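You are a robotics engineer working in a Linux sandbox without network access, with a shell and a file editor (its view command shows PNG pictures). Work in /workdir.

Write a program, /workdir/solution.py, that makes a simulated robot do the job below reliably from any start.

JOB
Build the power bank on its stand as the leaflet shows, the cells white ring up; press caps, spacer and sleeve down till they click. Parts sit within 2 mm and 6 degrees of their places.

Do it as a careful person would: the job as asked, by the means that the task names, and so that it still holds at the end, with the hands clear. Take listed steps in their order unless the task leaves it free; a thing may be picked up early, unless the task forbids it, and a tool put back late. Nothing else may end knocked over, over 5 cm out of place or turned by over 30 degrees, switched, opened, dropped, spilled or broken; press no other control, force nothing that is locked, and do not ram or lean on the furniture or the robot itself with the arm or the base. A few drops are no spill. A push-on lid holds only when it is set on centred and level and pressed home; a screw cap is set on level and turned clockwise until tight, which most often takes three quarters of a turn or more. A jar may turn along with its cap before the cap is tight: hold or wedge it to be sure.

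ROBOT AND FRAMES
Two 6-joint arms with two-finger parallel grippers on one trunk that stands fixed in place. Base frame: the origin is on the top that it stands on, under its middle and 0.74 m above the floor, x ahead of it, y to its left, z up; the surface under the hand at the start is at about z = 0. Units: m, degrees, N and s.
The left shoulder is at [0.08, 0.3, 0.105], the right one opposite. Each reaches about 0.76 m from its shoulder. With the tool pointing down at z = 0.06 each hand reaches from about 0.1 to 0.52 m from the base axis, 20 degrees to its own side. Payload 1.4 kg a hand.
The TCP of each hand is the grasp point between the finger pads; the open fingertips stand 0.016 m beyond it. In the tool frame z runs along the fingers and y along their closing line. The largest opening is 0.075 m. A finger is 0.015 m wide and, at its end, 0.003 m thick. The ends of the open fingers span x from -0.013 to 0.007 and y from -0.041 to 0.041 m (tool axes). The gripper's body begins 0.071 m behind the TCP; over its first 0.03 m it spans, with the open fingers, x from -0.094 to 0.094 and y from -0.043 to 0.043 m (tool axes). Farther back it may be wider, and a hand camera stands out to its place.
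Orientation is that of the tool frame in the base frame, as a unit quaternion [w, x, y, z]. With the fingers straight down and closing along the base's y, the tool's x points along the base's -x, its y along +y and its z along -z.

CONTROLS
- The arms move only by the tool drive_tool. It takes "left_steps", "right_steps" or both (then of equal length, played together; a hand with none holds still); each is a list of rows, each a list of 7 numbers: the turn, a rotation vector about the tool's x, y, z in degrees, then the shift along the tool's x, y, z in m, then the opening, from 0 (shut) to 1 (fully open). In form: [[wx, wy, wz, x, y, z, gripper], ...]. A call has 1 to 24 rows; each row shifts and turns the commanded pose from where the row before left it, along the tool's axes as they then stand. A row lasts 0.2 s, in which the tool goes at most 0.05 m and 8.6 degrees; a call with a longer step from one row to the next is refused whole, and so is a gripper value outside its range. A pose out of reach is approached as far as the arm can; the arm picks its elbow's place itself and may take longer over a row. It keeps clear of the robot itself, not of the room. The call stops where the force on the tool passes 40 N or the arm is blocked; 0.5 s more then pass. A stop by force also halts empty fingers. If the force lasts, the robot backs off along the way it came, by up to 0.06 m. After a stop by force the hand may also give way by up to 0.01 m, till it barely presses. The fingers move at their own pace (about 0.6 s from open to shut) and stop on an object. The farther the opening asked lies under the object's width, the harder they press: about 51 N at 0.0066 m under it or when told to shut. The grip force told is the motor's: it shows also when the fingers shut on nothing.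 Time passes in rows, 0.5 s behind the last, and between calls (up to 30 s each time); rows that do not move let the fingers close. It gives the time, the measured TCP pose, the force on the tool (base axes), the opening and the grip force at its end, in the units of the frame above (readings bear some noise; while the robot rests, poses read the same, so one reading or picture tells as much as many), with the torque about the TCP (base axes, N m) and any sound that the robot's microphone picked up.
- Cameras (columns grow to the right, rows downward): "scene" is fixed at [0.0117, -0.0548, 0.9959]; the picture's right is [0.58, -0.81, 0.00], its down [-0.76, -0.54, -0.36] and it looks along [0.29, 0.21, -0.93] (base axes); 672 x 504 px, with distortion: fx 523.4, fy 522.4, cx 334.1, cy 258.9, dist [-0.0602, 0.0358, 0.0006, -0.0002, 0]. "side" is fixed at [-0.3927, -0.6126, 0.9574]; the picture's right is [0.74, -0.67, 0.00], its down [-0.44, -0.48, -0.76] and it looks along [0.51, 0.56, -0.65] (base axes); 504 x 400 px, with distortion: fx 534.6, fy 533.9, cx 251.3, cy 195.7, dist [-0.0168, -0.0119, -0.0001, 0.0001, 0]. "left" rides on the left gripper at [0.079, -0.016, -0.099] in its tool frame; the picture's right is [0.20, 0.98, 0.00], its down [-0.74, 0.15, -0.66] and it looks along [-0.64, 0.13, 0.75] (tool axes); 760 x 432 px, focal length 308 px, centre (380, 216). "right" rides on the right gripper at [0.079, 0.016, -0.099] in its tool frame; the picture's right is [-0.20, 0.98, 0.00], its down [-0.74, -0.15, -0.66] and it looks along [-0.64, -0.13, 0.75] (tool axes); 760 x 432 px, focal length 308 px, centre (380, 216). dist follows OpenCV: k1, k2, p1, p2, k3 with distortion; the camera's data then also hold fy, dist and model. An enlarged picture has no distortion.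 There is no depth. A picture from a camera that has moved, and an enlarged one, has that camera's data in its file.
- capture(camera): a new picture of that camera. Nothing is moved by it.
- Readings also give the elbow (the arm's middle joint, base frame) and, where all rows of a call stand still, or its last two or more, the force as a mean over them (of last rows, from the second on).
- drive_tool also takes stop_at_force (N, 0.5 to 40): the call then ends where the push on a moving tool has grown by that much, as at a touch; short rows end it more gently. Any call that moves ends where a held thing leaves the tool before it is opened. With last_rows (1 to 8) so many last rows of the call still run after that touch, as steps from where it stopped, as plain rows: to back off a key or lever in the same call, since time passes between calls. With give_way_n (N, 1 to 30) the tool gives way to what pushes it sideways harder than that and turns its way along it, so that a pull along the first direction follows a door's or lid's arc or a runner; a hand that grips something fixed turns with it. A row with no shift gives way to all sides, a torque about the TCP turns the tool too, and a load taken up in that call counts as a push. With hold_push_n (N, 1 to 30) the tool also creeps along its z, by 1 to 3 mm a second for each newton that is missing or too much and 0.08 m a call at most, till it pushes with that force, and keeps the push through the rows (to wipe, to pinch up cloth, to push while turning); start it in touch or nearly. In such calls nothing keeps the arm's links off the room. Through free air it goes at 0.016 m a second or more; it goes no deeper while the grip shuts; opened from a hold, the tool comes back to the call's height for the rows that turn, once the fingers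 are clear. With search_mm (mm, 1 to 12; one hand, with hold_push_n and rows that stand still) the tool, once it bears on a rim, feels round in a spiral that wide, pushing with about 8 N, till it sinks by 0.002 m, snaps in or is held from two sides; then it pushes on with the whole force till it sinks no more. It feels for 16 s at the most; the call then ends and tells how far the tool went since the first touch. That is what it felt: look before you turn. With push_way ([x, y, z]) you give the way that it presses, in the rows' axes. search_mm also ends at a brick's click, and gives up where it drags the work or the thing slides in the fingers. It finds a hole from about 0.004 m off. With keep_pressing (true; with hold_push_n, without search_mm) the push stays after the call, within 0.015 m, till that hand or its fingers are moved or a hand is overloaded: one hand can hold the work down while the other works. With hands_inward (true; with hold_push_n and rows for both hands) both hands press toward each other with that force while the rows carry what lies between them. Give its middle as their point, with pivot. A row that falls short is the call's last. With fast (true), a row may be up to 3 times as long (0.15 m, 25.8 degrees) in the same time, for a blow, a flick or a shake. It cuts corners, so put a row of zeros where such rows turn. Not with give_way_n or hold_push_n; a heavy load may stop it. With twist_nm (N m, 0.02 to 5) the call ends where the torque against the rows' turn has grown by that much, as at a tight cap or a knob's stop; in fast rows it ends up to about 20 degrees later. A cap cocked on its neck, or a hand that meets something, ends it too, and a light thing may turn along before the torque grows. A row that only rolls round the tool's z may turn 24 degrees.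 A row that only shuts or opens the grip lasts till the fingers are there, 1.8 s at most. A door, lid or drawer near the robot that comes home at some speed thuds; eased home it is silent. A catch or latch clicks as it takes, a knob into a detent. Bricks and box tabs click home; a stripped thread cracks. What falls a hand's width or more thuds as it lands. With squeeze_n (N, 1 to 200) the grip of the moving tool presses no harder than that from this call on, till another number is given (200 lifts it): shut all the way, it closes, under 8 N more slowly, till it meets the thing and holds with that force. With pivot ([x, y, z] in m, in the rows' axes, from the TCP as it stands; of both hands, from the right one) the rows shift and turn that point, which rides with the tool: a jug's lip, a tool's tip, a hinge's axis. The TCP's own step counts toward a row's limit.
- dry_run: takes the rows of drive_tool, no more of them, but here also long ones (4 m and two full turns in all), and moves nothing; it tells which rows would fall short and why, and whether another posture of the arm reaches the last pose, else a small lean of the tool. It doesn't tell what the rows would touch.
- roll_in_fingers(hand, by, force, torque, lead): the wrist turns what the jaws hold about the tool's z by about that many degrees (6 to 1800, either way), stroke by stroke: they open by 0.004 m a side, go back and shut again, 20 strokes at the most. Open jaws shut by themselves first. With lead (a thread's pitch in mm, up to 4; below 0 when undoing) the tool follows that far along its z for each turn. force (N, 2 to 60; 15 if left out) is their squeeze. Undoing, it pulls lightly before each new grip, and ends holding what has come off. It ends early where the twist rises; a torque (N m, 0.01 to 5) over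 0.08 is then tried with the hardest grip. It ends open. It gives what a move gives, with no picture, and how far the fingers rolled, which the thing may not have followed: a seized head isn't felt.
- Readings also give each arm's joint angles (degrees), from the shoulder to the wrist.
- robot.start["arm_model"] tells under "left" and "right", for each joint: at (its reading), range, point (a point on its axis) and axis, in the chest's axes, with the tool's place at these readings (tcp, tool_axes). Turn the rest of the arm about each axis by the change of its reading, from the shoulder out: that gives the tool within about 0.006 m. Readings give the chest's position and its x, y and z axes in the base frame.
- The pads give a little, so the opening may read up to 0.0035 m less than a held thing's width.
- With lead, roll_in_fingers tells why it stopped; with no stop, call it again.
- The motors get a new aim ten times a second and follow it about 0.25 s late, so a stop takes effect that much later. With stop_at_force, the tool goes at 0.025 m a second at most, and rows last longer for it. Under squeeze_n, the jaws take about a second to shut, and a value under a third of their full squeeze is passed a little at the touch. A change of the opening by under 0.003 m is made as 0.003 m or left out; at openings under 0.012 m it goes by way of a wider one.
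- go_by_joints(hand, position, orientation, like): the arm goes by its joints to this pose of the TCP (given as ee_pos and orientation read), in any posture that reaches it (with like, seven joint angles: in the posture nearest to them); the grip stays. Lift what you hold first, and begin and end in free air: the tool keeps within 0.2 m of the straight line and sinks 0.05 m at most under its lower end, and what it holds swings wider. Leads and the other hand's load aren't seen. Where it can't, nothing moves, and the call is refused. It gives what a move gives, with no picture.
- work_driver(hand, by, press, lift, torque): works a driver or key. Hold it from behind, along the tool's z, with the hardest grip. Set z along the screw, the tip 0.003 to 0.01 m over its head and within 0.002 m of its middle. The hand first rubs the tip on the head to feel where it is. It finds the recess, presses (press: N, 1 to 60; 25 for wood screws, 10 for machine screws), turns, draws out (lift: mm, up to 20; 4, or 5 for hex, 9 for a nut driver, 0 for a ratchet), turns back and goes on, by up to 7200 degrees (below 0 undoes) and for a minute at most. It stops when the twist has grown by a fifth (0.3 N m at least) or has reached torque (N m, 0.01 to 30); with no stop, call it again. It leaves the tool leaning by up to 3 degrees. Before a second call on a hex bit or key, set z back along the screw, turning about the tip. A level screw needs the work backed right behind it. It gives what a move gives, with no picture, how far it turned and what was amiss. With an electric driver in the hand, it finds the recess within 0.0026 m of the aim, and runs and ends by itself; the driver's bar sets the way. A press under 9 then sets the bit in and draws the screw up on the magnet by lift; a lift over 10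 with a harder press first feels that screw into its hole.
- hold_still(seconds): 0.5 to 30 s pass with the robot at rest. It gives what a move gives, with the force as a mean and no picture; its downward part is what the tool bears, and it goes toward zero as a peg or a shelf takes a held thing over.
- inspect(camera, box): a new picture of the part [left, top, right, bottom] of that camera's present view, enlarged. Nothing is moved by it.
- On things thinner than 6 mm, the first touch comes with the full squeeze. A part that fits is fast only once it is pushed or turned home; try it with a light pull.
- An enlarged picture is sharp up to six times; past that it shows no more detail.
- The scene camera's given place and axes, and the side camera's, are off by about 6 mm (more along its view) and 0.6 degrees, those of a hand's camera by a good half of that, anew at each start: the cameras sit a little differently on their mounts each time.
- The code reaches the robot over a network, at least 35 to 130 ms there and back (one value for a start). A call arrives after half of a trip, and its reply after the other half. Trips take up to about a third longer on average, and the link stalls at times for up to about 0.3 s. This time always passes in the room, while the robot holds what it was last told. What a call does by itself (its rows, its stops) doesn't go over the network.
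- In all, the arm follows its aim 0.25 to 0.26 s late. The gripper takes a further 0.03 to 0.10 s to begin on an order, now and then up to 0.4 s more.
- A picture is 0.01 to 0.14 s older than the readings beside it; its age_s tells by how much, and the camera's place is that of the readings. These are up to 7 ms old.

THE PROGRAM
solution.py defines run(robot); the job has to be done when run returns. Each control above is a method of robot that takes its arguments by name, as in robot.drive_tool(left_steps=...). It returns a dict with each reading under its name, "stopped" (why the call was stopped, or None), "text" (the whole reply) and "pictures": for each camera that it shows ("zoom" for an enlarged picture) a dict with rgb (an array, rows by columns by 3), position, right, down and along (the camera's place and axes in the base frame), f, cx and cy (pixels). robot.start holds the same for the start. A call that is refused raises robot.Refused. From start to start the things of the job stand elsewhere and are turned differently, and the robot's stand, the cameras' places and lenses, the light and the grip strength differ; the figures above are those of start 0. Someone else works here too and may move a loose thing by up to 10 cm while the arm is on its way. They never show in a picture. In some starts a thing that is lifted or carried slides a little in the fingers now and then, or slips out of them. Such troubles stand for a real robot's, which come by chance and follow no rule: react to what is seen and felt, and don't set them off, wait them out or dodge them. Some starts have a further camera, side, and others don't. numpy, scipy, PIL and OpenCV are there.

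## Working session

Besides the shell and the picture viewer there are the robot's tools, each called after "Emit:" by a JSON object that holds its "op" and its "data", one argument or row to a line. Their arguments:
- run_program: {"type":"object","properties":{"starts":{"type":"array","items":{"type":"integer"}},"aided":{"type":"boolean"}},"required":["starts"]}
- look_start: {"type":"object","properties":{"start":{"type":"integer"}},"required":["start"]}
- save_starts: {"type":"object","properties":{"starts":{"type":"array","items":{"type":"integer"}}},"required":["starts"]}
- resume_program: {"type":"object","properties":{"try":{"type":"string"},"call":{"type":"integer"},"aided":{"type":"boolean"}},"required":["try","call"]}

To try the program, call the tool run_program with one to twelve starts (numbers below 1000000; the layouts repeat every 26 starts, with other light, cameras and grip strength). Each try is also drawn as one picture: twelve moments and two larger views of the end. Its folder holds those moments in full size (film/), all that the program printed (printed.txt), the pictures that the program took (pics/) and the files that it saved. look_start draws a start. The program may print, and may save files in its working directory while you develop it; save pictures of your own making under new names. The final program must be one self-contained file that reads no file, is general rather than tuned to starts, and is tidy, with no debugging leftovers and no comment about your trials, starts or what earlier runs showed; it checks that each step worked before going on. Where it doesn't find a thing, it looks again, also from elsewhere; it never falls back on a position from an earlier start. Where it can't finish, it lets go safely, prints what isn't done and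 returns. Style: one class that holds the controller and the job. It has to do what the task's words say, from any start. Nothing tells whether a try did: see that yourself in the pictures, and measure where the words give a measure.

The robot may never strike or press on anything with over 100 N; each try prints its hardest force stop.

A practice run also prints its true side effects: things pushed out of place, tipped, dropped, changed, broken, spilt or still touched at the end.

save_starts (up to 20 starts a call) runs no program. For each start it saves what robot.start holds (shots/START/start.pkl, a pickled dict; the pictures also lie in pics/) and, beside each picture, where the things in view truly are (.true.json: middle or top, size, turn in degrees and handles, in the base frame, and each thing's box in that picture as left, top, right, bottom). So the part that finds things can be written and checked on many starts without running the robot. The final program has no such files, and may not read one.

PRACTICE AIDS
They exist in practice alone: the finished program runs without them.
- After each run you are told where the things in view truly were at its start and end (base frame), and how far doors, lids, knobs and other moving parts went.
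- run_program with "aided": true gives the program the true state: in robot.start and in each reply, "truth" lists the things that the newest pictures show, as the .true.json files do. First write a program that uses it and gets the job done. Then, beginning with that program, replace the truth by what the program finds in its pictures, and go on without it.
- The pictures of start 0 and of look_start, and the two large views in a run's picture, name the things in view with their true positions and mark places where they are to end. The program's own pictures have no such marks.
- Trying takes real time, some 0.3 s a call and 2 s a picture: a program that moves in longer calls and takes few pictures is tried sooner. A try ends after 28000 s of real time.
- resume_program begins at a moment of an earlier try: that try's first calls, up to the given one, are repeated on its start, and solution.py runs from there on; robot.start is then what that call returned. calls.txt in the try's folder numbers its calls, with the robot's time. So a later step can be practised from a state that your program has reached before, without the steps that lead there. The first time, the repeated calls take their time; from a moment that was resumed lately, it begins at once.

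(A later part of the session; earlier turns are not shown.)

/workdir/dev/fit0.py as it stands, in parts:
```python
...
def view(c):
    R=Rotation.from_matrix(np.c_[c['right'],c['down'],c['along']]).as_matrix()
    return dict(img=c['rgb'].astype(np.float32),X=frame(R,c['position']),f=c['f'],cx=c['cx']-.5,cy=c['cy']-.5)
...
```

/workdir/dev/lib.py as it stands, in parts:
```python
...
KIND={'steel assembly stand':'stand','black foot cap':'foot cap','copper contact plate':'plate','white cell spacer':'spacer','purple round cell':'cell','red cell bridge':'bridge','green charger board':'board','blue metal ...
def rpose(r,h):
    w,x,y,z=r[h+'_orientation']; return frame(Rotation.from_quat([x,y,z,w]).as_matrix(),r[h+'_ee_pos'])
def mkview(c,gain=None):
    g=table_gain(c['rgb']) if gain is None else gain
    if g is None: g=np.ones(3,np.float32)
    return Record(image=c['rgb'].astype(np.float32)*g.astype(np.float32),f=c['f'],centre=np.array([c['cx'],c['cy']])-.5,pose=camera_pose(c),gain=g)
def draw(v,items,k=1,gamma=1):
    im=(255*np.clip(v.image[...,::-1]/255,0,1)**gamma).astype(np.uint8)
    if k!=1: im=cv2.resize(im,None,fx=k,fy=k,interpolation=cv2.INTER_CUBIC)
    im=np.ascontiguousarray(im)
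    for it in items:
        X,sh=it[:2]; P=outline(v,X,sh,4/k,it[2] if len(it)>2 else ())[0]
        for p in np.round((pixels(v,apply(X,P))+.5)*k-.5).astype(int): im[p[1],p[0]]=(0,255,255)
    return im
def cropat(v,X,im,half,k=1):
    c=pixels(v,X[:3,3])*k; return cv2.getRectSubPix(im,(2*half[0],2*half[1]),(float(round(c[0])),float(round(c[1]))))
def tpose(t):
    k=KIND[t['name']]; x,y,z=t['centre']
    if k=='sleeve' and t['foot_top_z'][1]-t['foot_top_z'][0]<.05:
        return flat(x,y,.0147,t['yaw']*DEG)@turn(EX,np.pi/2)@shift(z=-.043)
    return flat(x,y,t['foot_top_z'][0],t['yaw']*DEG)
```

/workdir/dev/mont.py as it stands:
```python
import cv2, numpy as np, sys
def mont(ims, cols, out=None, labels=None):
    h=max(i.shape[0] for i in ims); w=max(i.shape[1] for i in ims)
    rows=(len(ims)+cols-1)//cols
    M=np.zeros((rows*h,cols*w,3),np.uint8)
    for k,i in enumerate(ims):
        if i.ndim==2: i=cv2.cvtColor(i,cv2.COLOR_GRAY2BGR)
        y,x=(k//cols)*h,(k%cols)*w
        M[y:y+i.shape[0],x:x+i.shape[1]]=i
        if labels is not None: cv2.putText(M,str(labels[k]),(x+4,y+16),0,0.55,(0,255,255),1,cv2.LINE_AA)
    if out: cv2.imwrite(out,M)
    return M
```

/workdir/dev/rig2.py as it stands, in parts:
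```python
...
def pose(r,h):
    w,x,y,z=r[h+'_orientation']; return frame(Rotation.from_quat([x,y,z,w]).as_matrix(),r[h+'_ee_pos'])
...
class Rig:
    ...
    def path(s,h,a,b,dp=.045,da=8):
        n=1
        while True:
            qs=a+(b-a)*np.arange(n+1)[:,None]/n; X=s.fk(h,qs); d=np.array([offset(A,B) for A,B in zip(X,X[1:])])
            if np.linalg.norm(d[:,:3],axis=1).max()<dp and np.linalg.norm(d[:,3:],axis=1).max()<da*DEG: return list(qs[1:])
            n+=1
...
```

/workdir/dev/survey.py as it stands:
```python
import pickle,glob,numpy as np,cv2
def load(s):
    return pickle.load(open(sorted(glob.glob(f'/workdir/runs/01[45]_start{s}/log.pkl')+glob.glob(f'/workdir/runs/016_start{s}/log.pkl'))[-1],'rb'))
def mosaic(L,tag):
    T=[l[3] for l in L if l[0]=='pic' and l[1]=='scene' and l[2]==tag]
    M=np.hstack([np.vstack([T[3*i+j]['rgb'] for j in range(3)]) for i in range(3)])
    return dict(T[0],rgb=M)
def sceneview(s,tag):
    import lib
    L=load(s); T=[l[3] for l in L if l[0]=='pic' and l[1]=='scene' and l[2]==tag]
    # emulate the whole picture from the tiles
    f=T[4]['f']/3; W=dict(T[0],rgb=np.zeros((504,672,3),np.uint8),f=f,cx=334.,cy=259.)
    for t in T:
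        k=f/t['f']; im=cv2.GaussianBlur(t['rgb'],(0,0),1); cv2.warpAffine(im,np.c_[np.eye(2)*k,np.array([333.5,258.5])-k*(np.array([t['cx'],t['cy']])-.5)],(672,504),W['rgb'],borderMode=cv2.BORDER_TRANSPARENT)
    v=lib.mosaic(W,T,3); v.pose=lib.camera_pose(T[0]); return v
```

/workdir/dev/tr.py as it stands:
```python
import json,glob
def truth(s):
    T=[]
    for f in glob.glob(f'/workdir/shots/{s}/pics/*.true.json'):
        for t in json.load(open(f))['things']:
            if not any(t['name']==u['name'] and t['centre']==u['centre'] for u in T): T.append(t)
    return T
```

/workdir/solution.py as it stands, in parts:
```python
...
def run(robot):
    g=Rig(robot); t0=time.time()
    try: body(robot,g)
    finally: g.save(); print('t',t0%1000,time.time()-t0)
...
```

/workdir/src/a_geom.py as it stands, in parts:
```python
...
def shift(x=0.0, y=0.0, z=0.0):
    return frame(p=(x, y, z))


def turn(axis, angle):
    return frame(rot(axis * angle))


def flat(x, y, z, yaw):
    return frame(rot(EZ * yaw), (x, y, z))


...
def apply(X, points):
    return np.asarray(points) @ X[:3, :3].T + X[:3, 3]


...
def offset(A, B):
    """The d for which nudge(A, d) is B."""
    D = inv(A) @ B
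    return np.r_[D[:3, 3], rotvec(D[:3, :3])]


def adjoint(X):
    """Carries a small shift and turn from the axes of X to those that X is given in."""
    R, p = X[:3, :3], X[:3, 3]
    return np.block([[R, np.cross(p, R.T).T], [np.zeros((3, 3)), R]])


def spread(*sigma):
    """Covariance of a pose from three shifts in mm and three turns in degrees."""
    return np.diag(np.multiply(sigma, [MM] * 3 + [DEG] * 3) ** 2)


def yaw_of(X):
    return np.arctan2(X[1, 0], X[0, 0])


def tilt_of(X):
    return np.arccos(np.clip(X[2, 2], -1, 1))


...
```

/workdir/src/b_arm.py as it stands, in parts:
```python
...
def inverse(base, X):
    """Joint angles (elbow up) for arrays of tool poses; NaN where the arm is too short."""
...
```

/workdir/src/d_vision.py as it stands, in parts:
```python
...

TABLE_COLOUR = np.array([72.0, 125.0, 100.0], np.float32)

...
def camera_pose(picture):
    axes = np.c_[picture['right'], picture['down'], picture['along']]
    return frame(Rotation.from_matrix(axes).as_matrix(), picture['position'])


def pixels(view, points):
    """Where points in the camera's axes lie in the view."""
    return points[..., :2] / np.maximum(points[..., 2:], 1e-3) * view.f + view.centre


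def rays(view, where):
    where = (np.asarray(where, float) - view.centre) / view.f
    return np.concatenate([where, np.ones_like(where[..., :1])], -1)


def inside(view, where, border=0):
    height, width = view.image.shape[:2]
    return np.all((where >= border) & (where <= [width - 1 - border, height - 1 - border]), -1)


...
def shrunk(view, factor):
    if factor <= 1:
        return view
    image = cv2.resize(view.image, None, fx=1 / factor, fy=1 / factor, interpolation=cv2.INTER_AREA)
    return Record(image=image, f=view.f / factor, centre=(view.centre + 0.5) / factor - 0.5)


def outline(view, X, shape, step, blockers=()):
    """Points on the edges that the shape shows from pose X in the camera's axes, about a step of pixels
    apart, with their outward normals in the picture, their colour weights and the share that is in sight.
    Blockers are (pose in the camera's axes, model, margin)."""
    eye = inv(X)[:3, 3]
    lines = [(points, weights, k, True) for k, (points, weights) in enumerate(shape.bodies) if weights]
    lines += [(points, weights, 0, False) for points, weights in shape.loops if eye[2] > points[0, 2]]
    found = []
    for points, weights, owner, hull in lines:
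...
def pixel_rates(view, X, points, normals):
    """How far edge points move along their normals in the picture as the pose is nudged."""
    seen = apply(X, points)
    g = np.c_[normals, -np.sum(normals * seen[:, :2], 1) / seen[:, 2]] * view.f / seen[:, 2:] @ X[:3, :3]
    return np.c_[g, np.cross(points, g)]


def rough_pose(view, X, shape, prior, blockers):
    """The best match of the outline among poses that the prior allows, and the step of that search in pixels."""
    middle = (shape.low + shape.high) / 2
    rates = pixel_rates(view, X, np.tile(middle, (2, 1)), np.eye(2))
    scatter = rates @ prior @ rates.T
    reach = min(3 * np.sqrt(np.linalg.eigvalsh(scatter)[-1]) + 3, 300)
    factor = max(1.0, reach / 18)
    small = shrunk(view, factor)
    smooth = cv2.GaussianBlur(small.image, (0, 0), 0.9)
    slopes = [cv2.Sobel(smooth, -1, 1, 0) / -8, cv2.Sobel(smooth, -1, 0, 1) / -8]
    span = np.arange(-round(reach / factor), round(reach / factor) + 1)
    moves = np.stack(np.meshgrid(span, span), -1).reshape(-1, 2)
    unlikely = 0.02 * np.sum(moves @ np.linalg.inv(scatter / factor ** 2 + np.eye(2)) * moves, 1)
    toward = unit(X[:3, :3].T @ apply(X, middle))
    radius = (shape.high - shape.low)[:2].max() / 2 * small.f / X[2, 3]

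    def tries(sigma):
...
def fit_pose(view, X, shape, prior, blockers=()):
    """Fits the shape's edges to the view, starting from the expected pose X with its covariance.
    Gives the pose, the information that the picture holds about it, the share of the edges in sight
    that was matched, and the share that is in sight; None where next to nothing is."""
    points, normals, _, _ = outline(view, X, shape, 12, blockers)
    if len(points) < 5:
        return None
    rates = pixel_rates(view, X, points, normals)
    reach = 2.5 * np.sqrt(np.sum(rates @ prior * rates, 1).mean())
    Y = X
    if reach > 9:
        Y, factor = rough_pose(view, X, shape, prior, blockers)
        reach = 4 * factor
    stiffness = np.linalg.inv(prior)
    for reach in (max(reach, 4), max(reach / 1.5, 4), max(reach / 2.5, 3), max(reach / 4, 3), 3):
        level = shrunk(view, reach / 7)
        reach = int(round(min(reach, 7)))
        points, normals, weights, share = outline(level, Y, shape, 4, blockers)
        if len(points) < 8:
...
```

View /workdir/v/a.png

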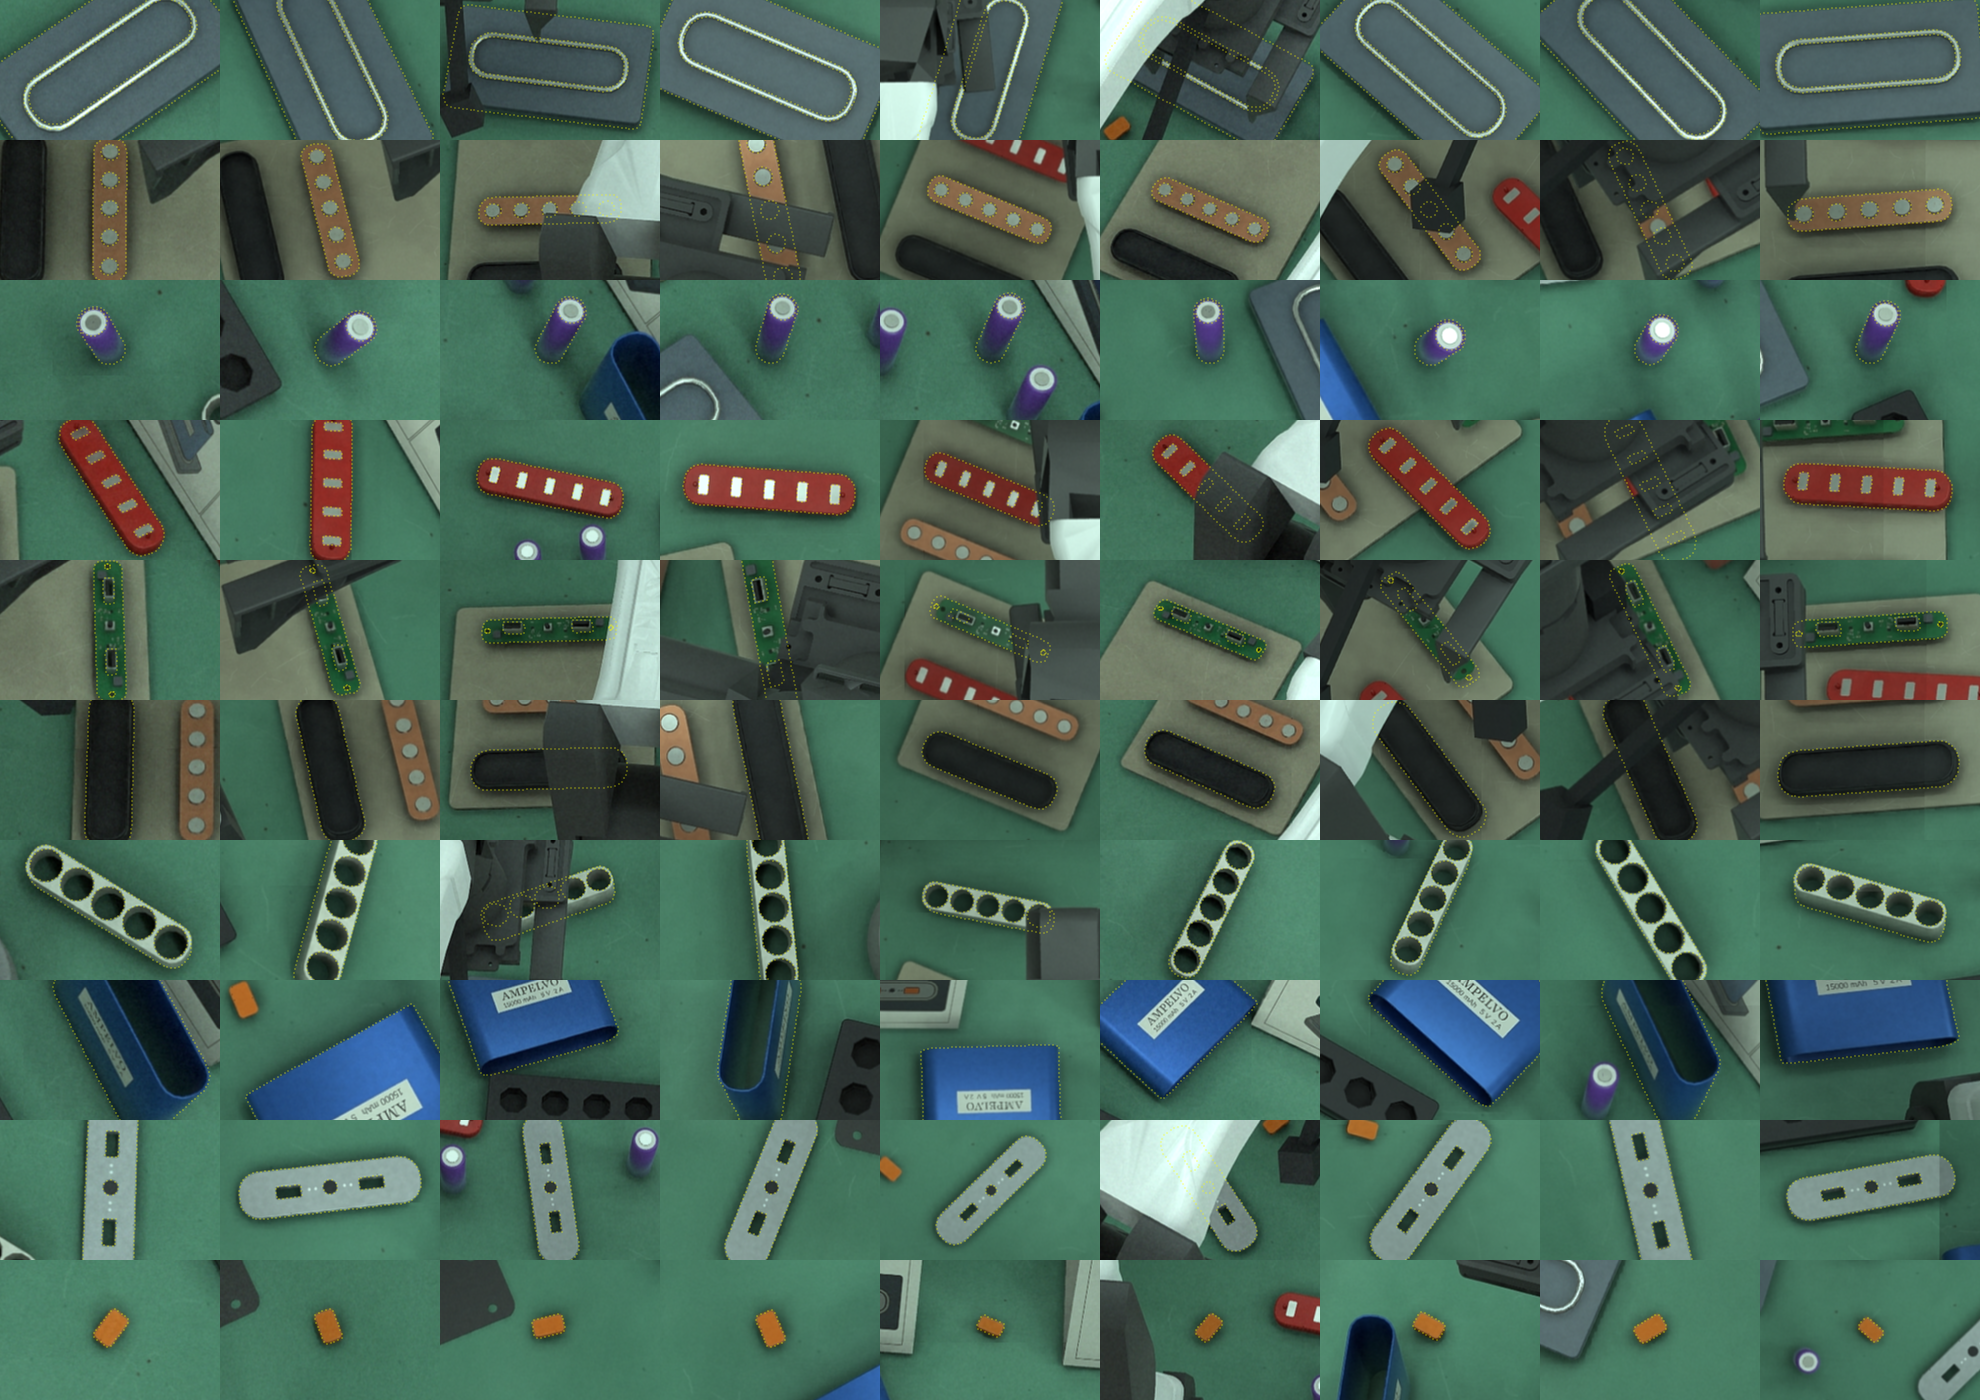

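```bash
cd /workdir; python3 - <<'E'
s=open('src/d_vision.py').read()
s=s.replace("np.array([72.0, 125.0, 100.0], np.float32)","np.array([85.0, 125.0, 104.0], np.float32)")
s+='''

# ---------------------------------------------------------------- finding things

# Ranges of log(red / green), log(blue / green) and brightness.
COLOURS = {
    'table': ((-0.56, -0.24), (-0.3, -0.09), (35, 255)),
    'card': ((0.06, 0.24), (-0.33, -0.13), (45, 230)),
    'stand': ((-0.17, -0.035), (0.03, 0.16), (50, 170)),
    'foot cap': ((-0.2, 0.2), (-0.25, 0.2), (0, 62)),
    'plate': ((0.26, 0.65), (-0.55, -0.17), (60, 400)),
    'spacer': ((-0.1, 0.09), (-0.14, 0.02), (105, 400)),
    'cell': ((0.05, 0.8), (0.35, 1.3), (35, 400)),
    'bridge': ((0.8, 2.5), (-0.45, 0.25), (55, 400)),
    'board': ((-1.3, -0.45), (-0.7, -0.31), (35, 200)),
    'sleeve': ((-1.6, -0.25), (0.17, 1.0), (25, 400)),
    'top cap': ((-0.07, 0.05), (-0.045, 0.06), (100, 400)),
    'dust cap': ((0.42, 1.0), (-1.6, -0.65), (70, 400)),
}
BENCH = np.array([[-0.1, -0.62], [0.64, 0.82]])


def coloured(view, *names):
    """Mask of the pixels that have one of the named colours."""
    if not hasattr(view, 'tints'):
        r, g, b = cv2.split(cv2.GaussianBlur(view.image, (0, 0), 0.8) + 1)
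        view.tints = cv2.merge([np.log(r / g), np.log(b / g), np.maximum(np.maximum(r, g), b)])
    return np.any([cv2.inRange(view.tints, *np.transpose(COLOURS[name])) for name in names], 0)


def lookup(view, mask, points):
    """The mask's value at points given in the camera's axes; 0 outside the view."""
    where = np.rint(pixels(view, points)).astype(int)
    within = inside(view, where) & (points[..., 2] > 0.02)
    return within & mask[where[..., 1] * within, where[..., 0] * within]


def lying(shape):
    """The pose of a tube or cell that has fallen over, about its middle."""
    return shift(z=shape.high[1]) @ turn(EX, np.pi / 2) @ shift(z=-shape.high[2] / 2)


def likely_places(view, eye, kind, rest, count, near=None):
    """Poses at which the thing's colour fills its outline and the bench shows round it, best first."""
    shape, to_camera = MODELS[kind], inv(eye)
    own, ground = coloured(view, kind), coloured(view, 'table', 'card')
    corners = apply(rest, shape.corners)
    low, high = corners.min(0), corners.max(0)
    size = (high - low)[:2] / 2
    heights = (high[2], low[2]) if high[2] - low[2] > 0.02 else (high[2],)
    square = np.stack(np.meshgrid(np.linspace(-0.85, 0.85, 6), np.linspace(-0.7, 0.7, 3)), -1).reshape(-1, 2)
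    border = np.array([(x, y) for x in np.linspace(-1, 1, 5) for y in (-1, 0, 1) if max(abs(x), abs(y)) == 1])
    if kind == 'cell' and size[1] < 0.02:
        square, heights = square * 0.6, (0.05, 0.03)
    within = np.vstack([np.c_[square * size, np.full(len(square), z)] for z in heights])
    around = np.stack([np.c_[border * (size + 7 * MM), np.full(len(border), z)] for z in heights])
    area = BENCH if near is None else np.array([near[0][:2] - near[1], near[0][:2] + near[1]])
    pitch = np.clip(size.min() / 3, 3 * MM, 8 * MM)
    spots = np.stack(np.meshgrid(*[np.arange(a, b, pitch) for a, b in area.T], [0.0]), -1).reshape(-1, 3)
    probes = np.c_[border * size.min() * 0.7, np.full(len(border), heights[0])]
    spots = spots[lookup(view, own, apply(to_camera, spots[:, None] + probes)).mean(1) > 0.15]
    yaws = np.arange(0, np.pi, 10 * DEG) if size.max() > 1.2 * size.min() else np.zeros(1)
    scores = np.zeros((len(spots), len(yaws)))
    middles = apply(to_camera, spots)[:, None]
    for k, yaw in enumerate(yaws):
        R = to_camera[:3, :3] @ rot(EZ * yaw)
        clear = np.any([lookup(view, ground, middles + ring @ R.T) for ring in around], 0).mean(1)
        scores[clear > 0.3, k] = (lookup(view, own, middles[clear > 0.3] + within @ R.T).mean(1) *
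                                  (0.3 + 0.7 * clear[clear > 0.3]))
    places = []
    while len(places) < count and scores.size and scores.max() > 0.2:
        i, k = np.unravel_index(scores.argmax(), scores.shape)
        places.append(flat(*spots[i], yaws[k]) @ rest)
        scores[np.linalg.norm(spots - spots[i], axis=1) < max(1.3 * size.min(), 0.017)] = 0
    return places
'''
open('src/d_vision.py','w').write(s)
E
cd dev; cat > /tmp/a.py <<'E'
import sys; sys.path.insert(0,'/workdir/dev')
from lib import *
from survey import load,sceneview
import collections
CNT={'cell':5,'dust cap':2}; Z={'foot cap':.01,'plate':.01,'board':.01,'bridge':.003}
tp=collections.defaultdict(list); fp=collections.defaultdict(list)
for s in range(26,38):
    views=[sceneview(s,'A'),sceneview(s,'B')]+[mkview(l[3]) for l in load(s) if l[0]=='pic' and l[1]!='scene' and l[2] in('B',)]
    T=[t for t in truth(s) if t['name'] in KIND]; best=np.zeros((len(T),4)); t0=time.time()
    for vi,v in enumerate(views):
        lo=shrunk(v,1.5 if vi<2 else 1)
        for k in MODELS:
            for rest in [shift(z=Z.get(k,0))]+([lying(MODELS[k])] if k=='sleeve' else []):
                for W in likely_places(lo,v.pose,k,rest,CNT.get(k,1)+2):
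                    A=adjoint(inv(W)@shift(*W[:3,3])); C=A@(spread(5,5,7,.7,.7,.01 if k=='cell' else 5) if vi<2 else spread(6,6,10,2.5,2.5,.01 if k=='cell' else 5))@A.T
                    f=fit_pose(v,inv(v.pose)@W,MODELS[k],C)
                    if f is None: continue
                    c=apply(v.pose@f.pose,(MODELS[k].low+MODELS[k].high)/2)
                    d=[np.linalg.norm(c-t['centre'])+(KIND[t['name']]!=k)+(abs(tilt_of(tpose(t))-tilt_of(W))>1) for t in T]; i=np.argmin(d); q=f.match*min(1,f.share/.7)
                    if d[i]<(.025 if vi<2 else .04): best[i,vi]=max(best[i,vi],q)
                    elif q>.4: fp[k].append((round(float(q),2),s,vi,(c*1e3).round().astype(int).tolist()))
    for t,b in zip(T,best):
        tp[KIND[t['name']]].append(b.max())
        if b.max()<.75: print(s,t['name'],t['centre'],b)
print(time.time()-t0)
for k in tp: print(k,np.sort(tp[k])[:6].round(2),'FP',sorted(fp[k])[::-1][:5])
E
time python3 /tmp/a.py
```

```text
26 steel assembly stand [0.276, 0.114, 0.009] [0.708 0.698 0.524 0.   ]
26 white cell spacer [0.112, -0.001, 0.011] [0. 0. 0. 0.]
27 white cell spacer [0.441, -0.136, 0.011] [0. 0. 0. 0.]
29 white cell spacer [0.114, 0.006, 0.011] [0. 0. 0. 0.]
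30 purple round cell [0.257, 0.129, 0.033] [0.    0.    0.627 0.   ]
30 purple round cell [0.16, 0.179, 0.033] [0. 0. 0. 0.]
30 white cell spacer [0.438, 0.386, 0.011] [0. 0. 0. 0.]
31 white cell spacer [0.158, 0.018, 0.011] [0. 0. 0. 0.]
31 grey top cap [0.167, 0.395, 0.004] [0.131 0.    0.    0.   ]
31 orange dust cap [0.123, 0.267, 0.005] [0.4 0.4 0.  0. ]
32 black foot cap [0.169, 0.395, 0.018] [0. 0. 0. 0.]
32 white cell spacer [0.404, 0.132, 0.011] [0. 0. 0. 0.]
33 white cell spacer [0.195, -0.037, 0.011] [0. 0. 0. 0.]
34 white cell spacer [0.442, -0.025, 0.011] [0. 0. 0. 0.]
35 white cell spacer [0.367, 0.149, 0.011] [0. 0. 0. 0.]
36 white cell spacer [0.113, -0.132, 0.011] [0. 0. 0. 0.]
37 white cell spacer [0.302, -0.145, 0.011] [0. 0. 0. 0.]
18.724852085113525
stand [0.71 0.79 0.82 0.84 0.85 0.85] FP [(0.42, 28, 0, [289, 234, 3])]
plate [1. 1. 1. 1. 1. 1.] FP [(1.0, 35, 0, [290, 324, -3]), (0.73, 30, 0, [248, 464, 9]), (0.71, 29, 0, [282, 288, 15]), (0.68, 35, 0, [283, 294, 17]), (0.55, 28, 1, [197, 489, 4])]
cell [0.   0.63 0.8  0.8  0.88 0.88] FP [(0.98, 35, 0, [419, -93, 29]), (0.96, 35, 1, [419, -93, 30]), (0.58, 36, 2, [408, 65, 41]), (0.57, 36, 3, [430, 5, 26]), (0.52, 36, 3, [419, -9, 35])]
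bridge [0.76 0.77 0.99 0.99 1.   1.  ] FP [(0.69, 30, 1, [300, 442, 6]), (0.67, 29, 1, [214, 125, 11]), (0.67, 29, 0, [214, 125, 11]), (0.49, 26, 0, [459, 266, 10]), (0.42, 34, 2, [480, 331, 22])]
board [0.76 0.76 0.79 0.8  0.84 0.88] FP [(0.96, 35, 0, [400, 313, 3]), (0.93, 35, 0, [396, 308, 14]), (0.59, 35, 1, [394, 307, 19]), (0.46, 28, 1, [304, 500, 15]), (0.46, 28, 0, [303, 499, 18])]
foot cap [0. 1. 1. 1. 1. 1.] FP [(0.79, 32, 3, [334, -346, 28]), (0.77, 29, 3, [292, -427, 45]), (0.76, 37, 3, [280, -434, 40]), (0.75, 34, 3, [292, -431, 45]), (0.71, 29, 0, [332, -447, 25])]
spacer [0. 0. 0. 0. 0. 0.] FP [(0.43, 32, 3, [512, -298, -15]), (0.42, 34, 3, [276, -189, -7]), (0.41, 34, 0, [295, -189, 12]), (0.41, 34, 0, [294, -186, 17]), (0.41, 29, 2, [530, 260, 25])]
sleeve [0.85 0.9  0.98 0.99 0.99 0.99] FP [(1.0, 35, 1, [412, 29, -11]), (1.0, 35, 0, [412, 28, -11]), (0.83, 31, 3, [457, 37, 28]), (0.62, 27, 1, [156, -188, 47]), (0.62, 27, 0, [156, -188, 47])]
top cap [0.13 0.94 1.   1.   1.   1.  ] FP [(1.0, 35, 1, [230, -37, -14]), (1.0, 35, 0, [230, -37, -14]), (0.5, 28, 1, [109, 64, 1]), (0.5, 28, 0, [109, 64, 1]), (0.47, 36, 1, [245, -97, -1])]
dust cap [0.4  0.77 1.   1.   1.   1.  ] FP [(0.71, 28, 2, [465, 19, 6])]
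real	3m53.792s
user	3m57.204s
sys	0m5.974s
```

```bash
cd /workdir; python3 - <<'E'
s=open('src/d_vision.py').read()
a=s.index('def likely_places')
s=s[:a]+'''def likely_places(view, eye, kind, rest, count):
    """Poses at which the thing's colour fills its outline and the bench shows round it, best first."""
    to_camera = inv(eye)
    corners = apply(rest, MODELS[kind].corners)
    low, high = corners.min(0), corners.max(0)
    size = (high - low)[:2] / 2
    heights = (0.8 * high[2], 0.45 * high[2]) if high[2] > 0.04 else (high[2],)
    scale = view.f / max(eye[2, 3], 0.1)
    kernel = cv2.getStructuringElement(cv2.MORPH_ELLIPSE, (2 * int(scale * min(0.011, size.min() / 1.1)) + 1,) * 2)
    own = cv2.morphologyEx(coloured(view, kind).astype(np.uint8), cv2.MORPH_OPEN, np.ones((2, 2), np.uint8))
    own = cv2.morphologyEx(own, cv2.MORPH_CLOSE, kernel) > 0
    ground = coloured(view, 'table', 'card')
    way = rays(view, np.argwhere(own[::2, ::2])[:, ::-1] * 2) @ eye[:3, :3].T
    way = way[way[:, 2] < -0.1]
    pitch = np.clip(size.min() / 3, 3 * MM, 7 * MM)
    spots = np.rint((eye[:2, 3] + way[:, :2] * (heights[0] - eye[2, 3]) / way[:, 2:]) / pitch)
    spots = np.unique(spots @ [1, 1j]) * pitch
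    spots = np.c_[spots.real, spots.imag, np.zeros(len(spots))]
    spots = spots[np.all((spots[:, :2] > BENCH[0]) & (spots[:, :2] < BENCH[1]), 1)]
    square = np.stack(np.meshgrid(np.linspace(-0.85, 0.85, 6), np.linspace(-0.6, 0.6, 3)), -1).reshape(-1, 2)
    border = np.array([(x, y) for x in np.linspace(-1, 1, 5) for y in (-1, 0, 1) if max(abs(x), abs(y)) == 1])
    within = np.vstack([np.c_[square * size, np.full(len(square), z)] for z in heights])
    around = [np.c_[border * (size + 7 * MM), np.full(len(border), z)] for z in (low[2], high[2])]
    yaws = np.arange(0, np.pi, 10 * DEG) if size.max() > 1.2 * size.min() else np.zeros(1)
    scores = np.zeros((len(spots), len(yaws)))
    middles = apply(to_camera, spots)[:, None].astype(np.float32)
    for k, yaw in enumerate(yaws):
        R = to_camera[:3, :3] @ rot(EZ * yaw)
        clear = np.any([lookup(view, ground, middles + ring @ R.T) for ring in around], 0).mean(1)
        some = clear > 0.3
        scores[some, k] = lookup(view, own, middles[some] + within @ R.T).mean(1) * (0.3 + 0.7 * clear[some])
    places = []
    while len(places) < count and scores.size and scores.max() > 0.3:
        i, k = np.unravel_index(scores.argmax(), scores.shape)
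        places.append(flat(*spots[i], yaws[k]) @ rest)
        scores[np.linalg.norm(spots - spots[i], axis=1) < max(size.max(), 0.017)] = 0
    return places
'''
s=s.replace('''    where = np.rint(pixels(view, points)).astype(int)
    within = inside(view, where) & (points[..., 2] > 0.02)
    return within & mask[where[..., 1] * within, where[..., 0] * within]
''','''    scale = view.f / np.maximum(points[..., 2], 1e-3)
    u, v = (np.rint(points[..., k] * scale + view.centre[k]).astype(int) for k in (0, 1))
    within = (u >= 0) & (v >= 0) & (u < mask.shape[1]) & (v < mask.shape[0]) & (points[..., 2] > 0.02)
    return within & mask[v * within, u * within]
''')
s=s.replace('''    small = shrunk(view, factor)
    smooth''','''    small = shrunk(view, factor)
    smooth''')
s=s.replace('''    points, normals, _, _ = outline(view, X, shape, 12, blockers)
    if len(points) < 5:
        return None
    rates = pixel_rates(view, X, points, normals)
    reach = 2.5 * np.sqrt(np.sum(rates @ prior * rates, 1).mean())
''','''    points, normals, _, _ = outline(view, X, shape, 12, blockers)
    if len(points) < 5:
        return None
    rates = pixel_rates(view, X, points, normals)
    reach = 2.5 * np.sqrt(np.sum(rates @ prior * rates, 1).mean())
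    view = cropped(view, pixels(view, apply(X, shape.corners)), 3 * reach + 20)
''')
s=s.replace('''def outline(view''','''def cropped(view, where, margin):
    low = np.maximum(where.min(0) - margin, 0).astype(int)
    high = (where.max(0) + margin).astype(int)
    return Record(image=view.image[low[1]:high[1], low[0]:high[0]], f=view.f, centre=view.centre - low)


def outline(view''')
open('src/d_vision.py','w').write(s)
E
cd dev; sed -i 's/(.025 if vi<2 else .04)/(.04 if vi<2 else .045)/' /tmp/a.py; export OMP_NUM_THREADS=1; time python3 /tmp/a.py
```

```text
26 steel assembly stand [0.276, 0.114, 0.009] [0.708 0.693 0.    0.   ]
28 blue metal sleeve [0.438, 0.111, 0.015] [0.213 0.213 0.677 0.   ]
30 purple round cell [0.257, 0.129, 0.033] [0.    0.    0.627 0.   ]
30 purple round cell [0.16, 0.179, 0.033] [0. 0. 0. 0.]
30 purple round cell [0.083, 0.127, 0.033] [0. 0. 0. 0.]
30 white cell spacer [0.438, 0.386, 0.011] [0.    0.735 0.305 0.   ]
31 grey top cap [0.167, 0.395, 0.004] [0.165 0.    0.    0.   ]
7.388661861419678
stand [0.71 0.75 0.81 0.84 0.85 0.85] FP []
plate [1. 1. 1. 1. 1. 1.] FP [(0.71, 28, 2, [197, 520, 28]), (0.53, 33, 0, [309, 340, 20]), (0.53, 26, 1, [273, 385, 10]), (0.52, 35, 2, [327, 365, 11]), (0.52, 33, 2, [324, 429, 16])]
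cell [0.   0.   0.63 0.8  0.88 0.88] FP [(0.55, 36, 3, [424, -2, 30]), (0.55, 36, 2, [404, 69, 44]), (0.51, 34, 3, [388, -136, 43]), (0.51, 29, 3, [430, -76, 64]), (0.48, 36, 3, [396, -29, 51])]
bridge [0.76 0.77 0.99 0.99 0.99 1.  ] FP [(0.72, 30, 2, [331, 449, 1]), (0.51, 32, 1, [259, 347, 3]), (0.5, 36, 1, [372, 183, 14]), (0.5, 36, 0, [443, 136, 7]), (0.5, 36, 0, [372, 183, 14])]
board [0.75 0.79 0.8  0.8  0.82 0.89] FP []
foot cap [0.77 0.84 1.   1.   1.   1.  ] FP [(0.85, 34, 2, [473, -31, 15]), (0.78, 37, 3, [289, -420, 65]), (0.73, 26, 3, [297, -356, 30]), (0.72, 32, 3, [288, -348, 29]), (0.71, 36, 3, [286, -362, 27])]
spacer [0.73 0.78 0.81 0.82 0.83 0.93] FP [(0.67, 34, 3, [393, -39, -3]), (0.62, 26, 2, [473, 287, 9]), (0.54, 27, 3, [470, -100, -7]), (0.43, 36, 2, [468, 77, 27]), (0.42, 34, 3, [275, -190, -6])]
sleeve [0.68 0.9  0.96 0.97 0.99 0.99] FP [(0.62, 27, 1, [156, -188, 48]), (0.62, 27, 0, [156, -188, 48]), (0.61, 27, 1, [154, -139, 44]), (0.58, 27, 0, [167, -138, 46]), (0.54, 29, 3, [486, -225, 38])]
top cap [0.17 0.95 0.99 1.   1.   1.  ] FP [(0.56, 35, 2, [530, -11, 16]), (0.53, 32, 0, [140, -377, -1]), (0.47, 35, 2, [611, -68, 10]), (0.43, 28, 1, [330, 421, 3]), (0.4, 36, 2, [267, 154, 14])]
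dust cap [0.86 0.91 1.   1.   1.   1.  ] FP [(0.64, 28, 2, [465, 20, 6])]
real	1m26.041s
user	1m26.698s
sys	0m1.236s
```

```bash
cd /workdir/dev; cat > /tmp/b.py <<'E'
import sys; sys.path.insert(0,'/workdir/dev')
from lib import *
from survey import load,sceneview
ims=[]
v=sceneview(28,'B'); lo=shrunk(v,1.5)
Ws=likely_places(lo,v.pose,'sleeve',lying(MODELS['sleeve']),3); print([(W[:3,3],yaw_of(W)/DEG) for W in Ws])
ims.append(cropat(v,inv(v.pose)@shift(.438,.11,0),draw(v,[(inv(v.pose)@W,MODELS['sleeve']) for W in Ws]),(250,200)))
for tag in 'AB':
    v=sceneview(30,tag); ims.append(cropat(v,inv(v.pose)@shift(.16,.15,0),draw(v,[]),(250,200)))
lo=shrunk(v,1.5); col=np.zeros(lo.image.shape,np.uint8)
for k,c in dict(table=(0,90,0),card=(90,150,180),stand=(200,120,120),plate=(0,128,255),spacer=(255,255,255),cell=(255,0,200),bridge=(0,0,255),board=(0,255,0),sleeve=(255,0,0)).items(): col[coloured(lo,k)]=c
col[coloured(lo,'top cap')]=(160,160,160); col[coloured(lo,'foot cap')]=(60,60,60); col[coloured(lo,'dust cap')]=(0,255,255)
cv2.imwrite('../v/a.png',np.vstack([mont(ims,3),np.pad(col[:760],((0,0),(0,1500-col.shape[1]),(0,0)))]))
import cProfile
cProfile.run("[likely_places(lo,v.pose,k,shift(),3) for k in MODELS]",'/tmp/p'); import pstats; pstats.Stats('/tmp/p').sort_stats('tottime').print_stats(5)
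E
python3 /tmp/b.py | cut -c1-170
```

```text
[(array([0.378, 0.112, 0.015]), np.float64(100.0)), (array([0.391, 0.063, 0.015]), np.float64(90.0)), (array([0.35 , 0.161, 0.015]), np.float64(10.0))]
Wed Dec 30 22:49:12 2026    /tmp/p

         12207 function calls in 0.630 seconds

   Ordered by: internal time
   List reduced from 118 to 5 due to restriction <5>

   ncalls  tottime  percall  cumtime  percall filename:lineno(function)
       10    0.197    0.020    0.630    0.063 /workdir/src/d_vision.py:256(likely_places)
      489    0.196    0.000    0.254    0.001 /workdir/src/d_vision.py:243(lookup)
       20    0.060    0.003    0.060    0.003 {morphologyEx}
       30    0.054    0.002    0.054    0.002 {inRange}
     1467    0.045    0.000    0.058    0.000 /workdir/src/d_vision.py:246(<genexpr>)
```

View /workdir/v/a.png

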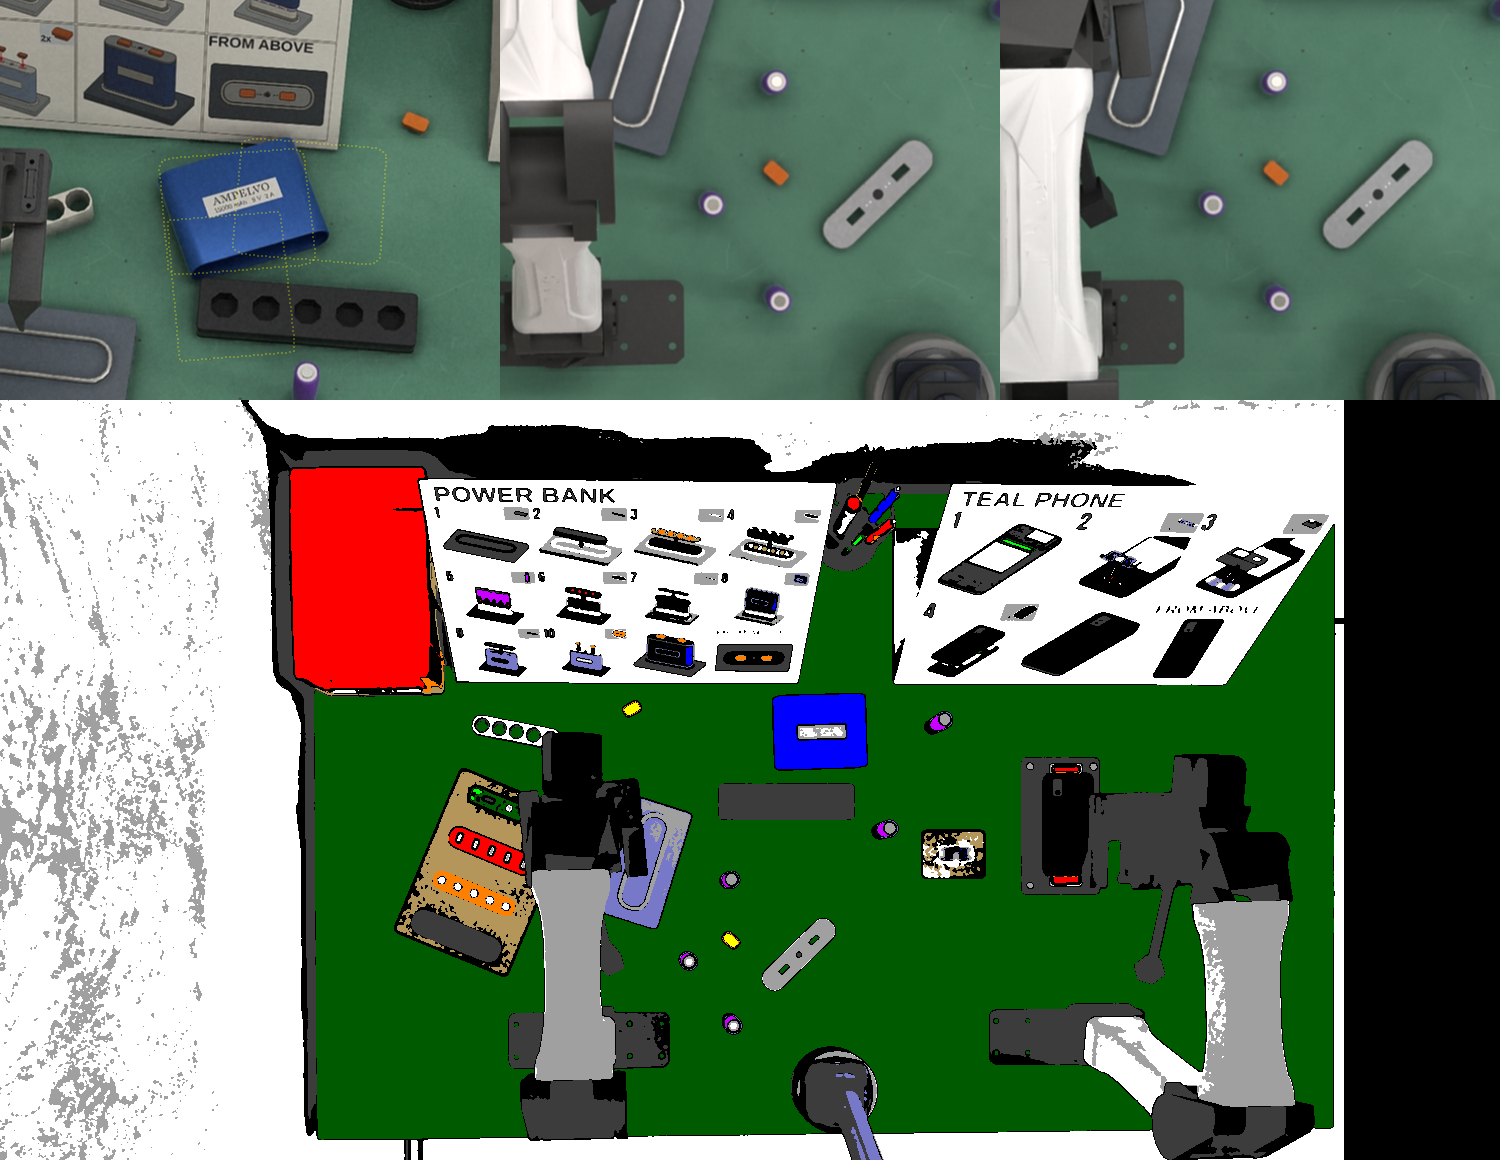

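```bash
cd /workdir/dev; cat > /tmp/b.py <<'E'
import sys; sys.path.insert(0,'/workdir/dev')
from lib import *
U=np.array([MM]*3+[DEG]*3)
L=pickle.load(open('../runs/008_start8/log.pkl','rb'))
M=[inv(rpose(l[4],'left'))@camera_pose(l[3]) for l in L if l[0]=='pic' and l[1]=='left']
D=np.array([offset(M[0],m)/U for m in M]); print('cam vs reading',len(D),D.std(0))
def jq(r,h='left'):
    a=np.array(r[h+'_joint angles'])[[0,1,3,4,5,6]]-[0,0,90,0,90,0]
    return a*([-1,1,1,1,1,-1] if h=='left' else [1,1,1,1,-1,1])
L=pickle.load(open('../runs/013_start8/log.pkl','rb')); Mv=[l for l in L if l[0]=='move']
E=np.array([inverse(BASES['left'],rpose(l[3],'left'))/DEG-jq(l[3]) for l in Mv]); print('ik-joint',E.mean(0),E.std(0))
for l in Mv[28:44]: print(jq(l[3]),l[2]/DEG-jq(l[3]),l[3]['left_elbow'],l[3]['right_ee_pos'],l[3]['chest position'])
E=np.array([l[2]/DEG-jq(l[3]) for l in Mv[2:26]]).reshape(3,8,6); print(E.mean(1),E.std(1))
E
python3 /tmp/b.py | cut -c1-200
```

```text
cam vs reading 190 [0.327 0.331 0.341 0.07  0.063 0.054]
ik-joint [ 0.007  0.018  0.009 -0.021 -0.011 -0.004] [0.039 0.054 0.059 0.058 0.056 0.053]
[-50.   12.3  19.6  57.   -0.5  39.1] [-0.042  1.082  0.649 -0.631  0.5    0.291] [0.109, 0.2421, 0.3631] [0.3973, -0.2953, 0.1257] [-0.0003, 0.0, 0.1052]
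[-50.   12.4  20.   56.5  -0.5  39.1] [-0.042  1.132  0.544 -0.575  0.5    0.291] [0.109, 0.2409, 0.3629] [0.3973, -0.2953, 0.1257] [-0.0003, 0.0, 0.1052]
[-50.   12.6  20.3  56.   -0.5  39.1] [-0.042  1.085  0.535 -0.52   0.5    0.291] [0.1098, 0.241, 0.3628] [0.3973, -0.2953, 0.1257] [-0.0003, 0.0, 0.1052]
[-50.   12.8  20.5  55.5  -0.5  39.1] [-0.042  1.042  0.623 -0.465  0.5    0.291] [0.1108, 0.2398, 0.3619] [0.3973, -0.2953, 0.1257] [-0.0003, 0.0, 0.1052]
[-50.1  12.9  20.9  55.1  -0.5  39.1] [ 0.058  1.102  0.508 -0.51   0.5    0.291] [0.1108, 0.2398, 0.3619] [0.3973, -0.2953, 0.1257] [-0.0003, 0.0, 0.1052]
[-50.   13.2  21.1  54.7  -0.5  39.1] [-0.042  0.965  0.59  -0.555  0.5    0.291] [0.1111, 0.239, 0.362] [0.3973, -0.2953, 0.1257] [-0.0003, 0.0, 0.1052]
[-50.1  13.2  21.4  54.3  -0.5  39.1] [ 0.058  1.131  0.568 -0.599  0.5    0.291] [0.111, 0.2379, 0.3621] [0.3973, -0.2953, 0.1257] [-0.0003, 0.0, 0.1052]
[-50.   13.5  21.6  53.8  -0.5  39.1] [-0.042  1.001  0.643 -0.544  0.5    0.291] [0.113, 0.2371, 0.362] [0.3973, -0.2953, 0.1257] [-0.0003, 0.0, 0.1052]
[-50.1  13.6  21.8  53.4  -0.5  39.1] [ 0.058  1.074  0.715 -0.589  0.5    0.291] [0.113, 0.2371, 0.362] [0.3973, -0.2953, 0.1257] [-0.0003, 0.0, 0.1052]
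[-50.   13.9  22.1  52.9  -0.5  39.1] [-0.042  0.95   0.683 -0.533  0.5    0.291] [0.114, 0.2361, 0.3608] [0.3973, -0.2953, 0.1257] [-0.0003, 0.0, 0.1052]
[-50.   14.   22.4  52.5  -0.5  39.2] [-0.042  1.03   0.648 -0.578  0.5    0.191] [0.114, 0.2361, 0.3608] [0.3973, -0.2953, 0.1257] [-0.0003, 0.0, 0.1052]
[-50.   14.1  22.8  52.   -0.5  39.2] [-0.042  1.112  0.51  -0.522  0.5    0.191] [0.1138, 0.2349, 0.3609] [0.3973, -0.2953, 0.1257] [-0.0003, 0.0, 0.1052]
[-50.   14.4  22.9  51.6  -0.5  39.2] [-0.042  0.998  0.668 -0.567  0.5    0.191] [0.115, 0.2339, 0.3611] [0.3973, -0.2953, 0.1257] [-0.0003, 0.0, 0.1052]
[-50.   14.6  23.   51.3  -0.5  39.2] [-0.042  0.988  0.824 -0.711  0.5    0.191] [0.116, 0.234, 0.361] [0.3973, -0.2953, 0.1257] [-0.0003, 0.0, 0.1052]
[-50.1  14.8  23.3  50.8  -0.5  39.2] [ 0.058  0.98   0.776 -0.656  0.5    0.191] [0.1158, 0.2331, 0.36] [0.3973, -0.2953, 0.1257] [-0.0003, 0.0, 0.1052]
[-50.   14.9  23.6  50.3  -0.5  39.2] [-0.042  1.076  0.724 -0.6    0.5    0.191] [0.1171, 0.233, 0.36] [0.3973, -0.2953, 0.1257] [-0.0003, 0.0, 0.1052]
[[-0.019  0.968 -0.945  0.584  0.997  0.167]
 [ 0.278  0.741 -1.035  0.576  0.885  0.301]
 [ 0.252  1.052 -0.953  0.448  0.962  0.255]] [[0.129 0.237 0.371 0.277 0.078 0.162]
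 [0.183 0.232 0.237 0.209 0.095 0.194]
 [0.107 0.093 0.192 0.12  0.097 0.078]]
```

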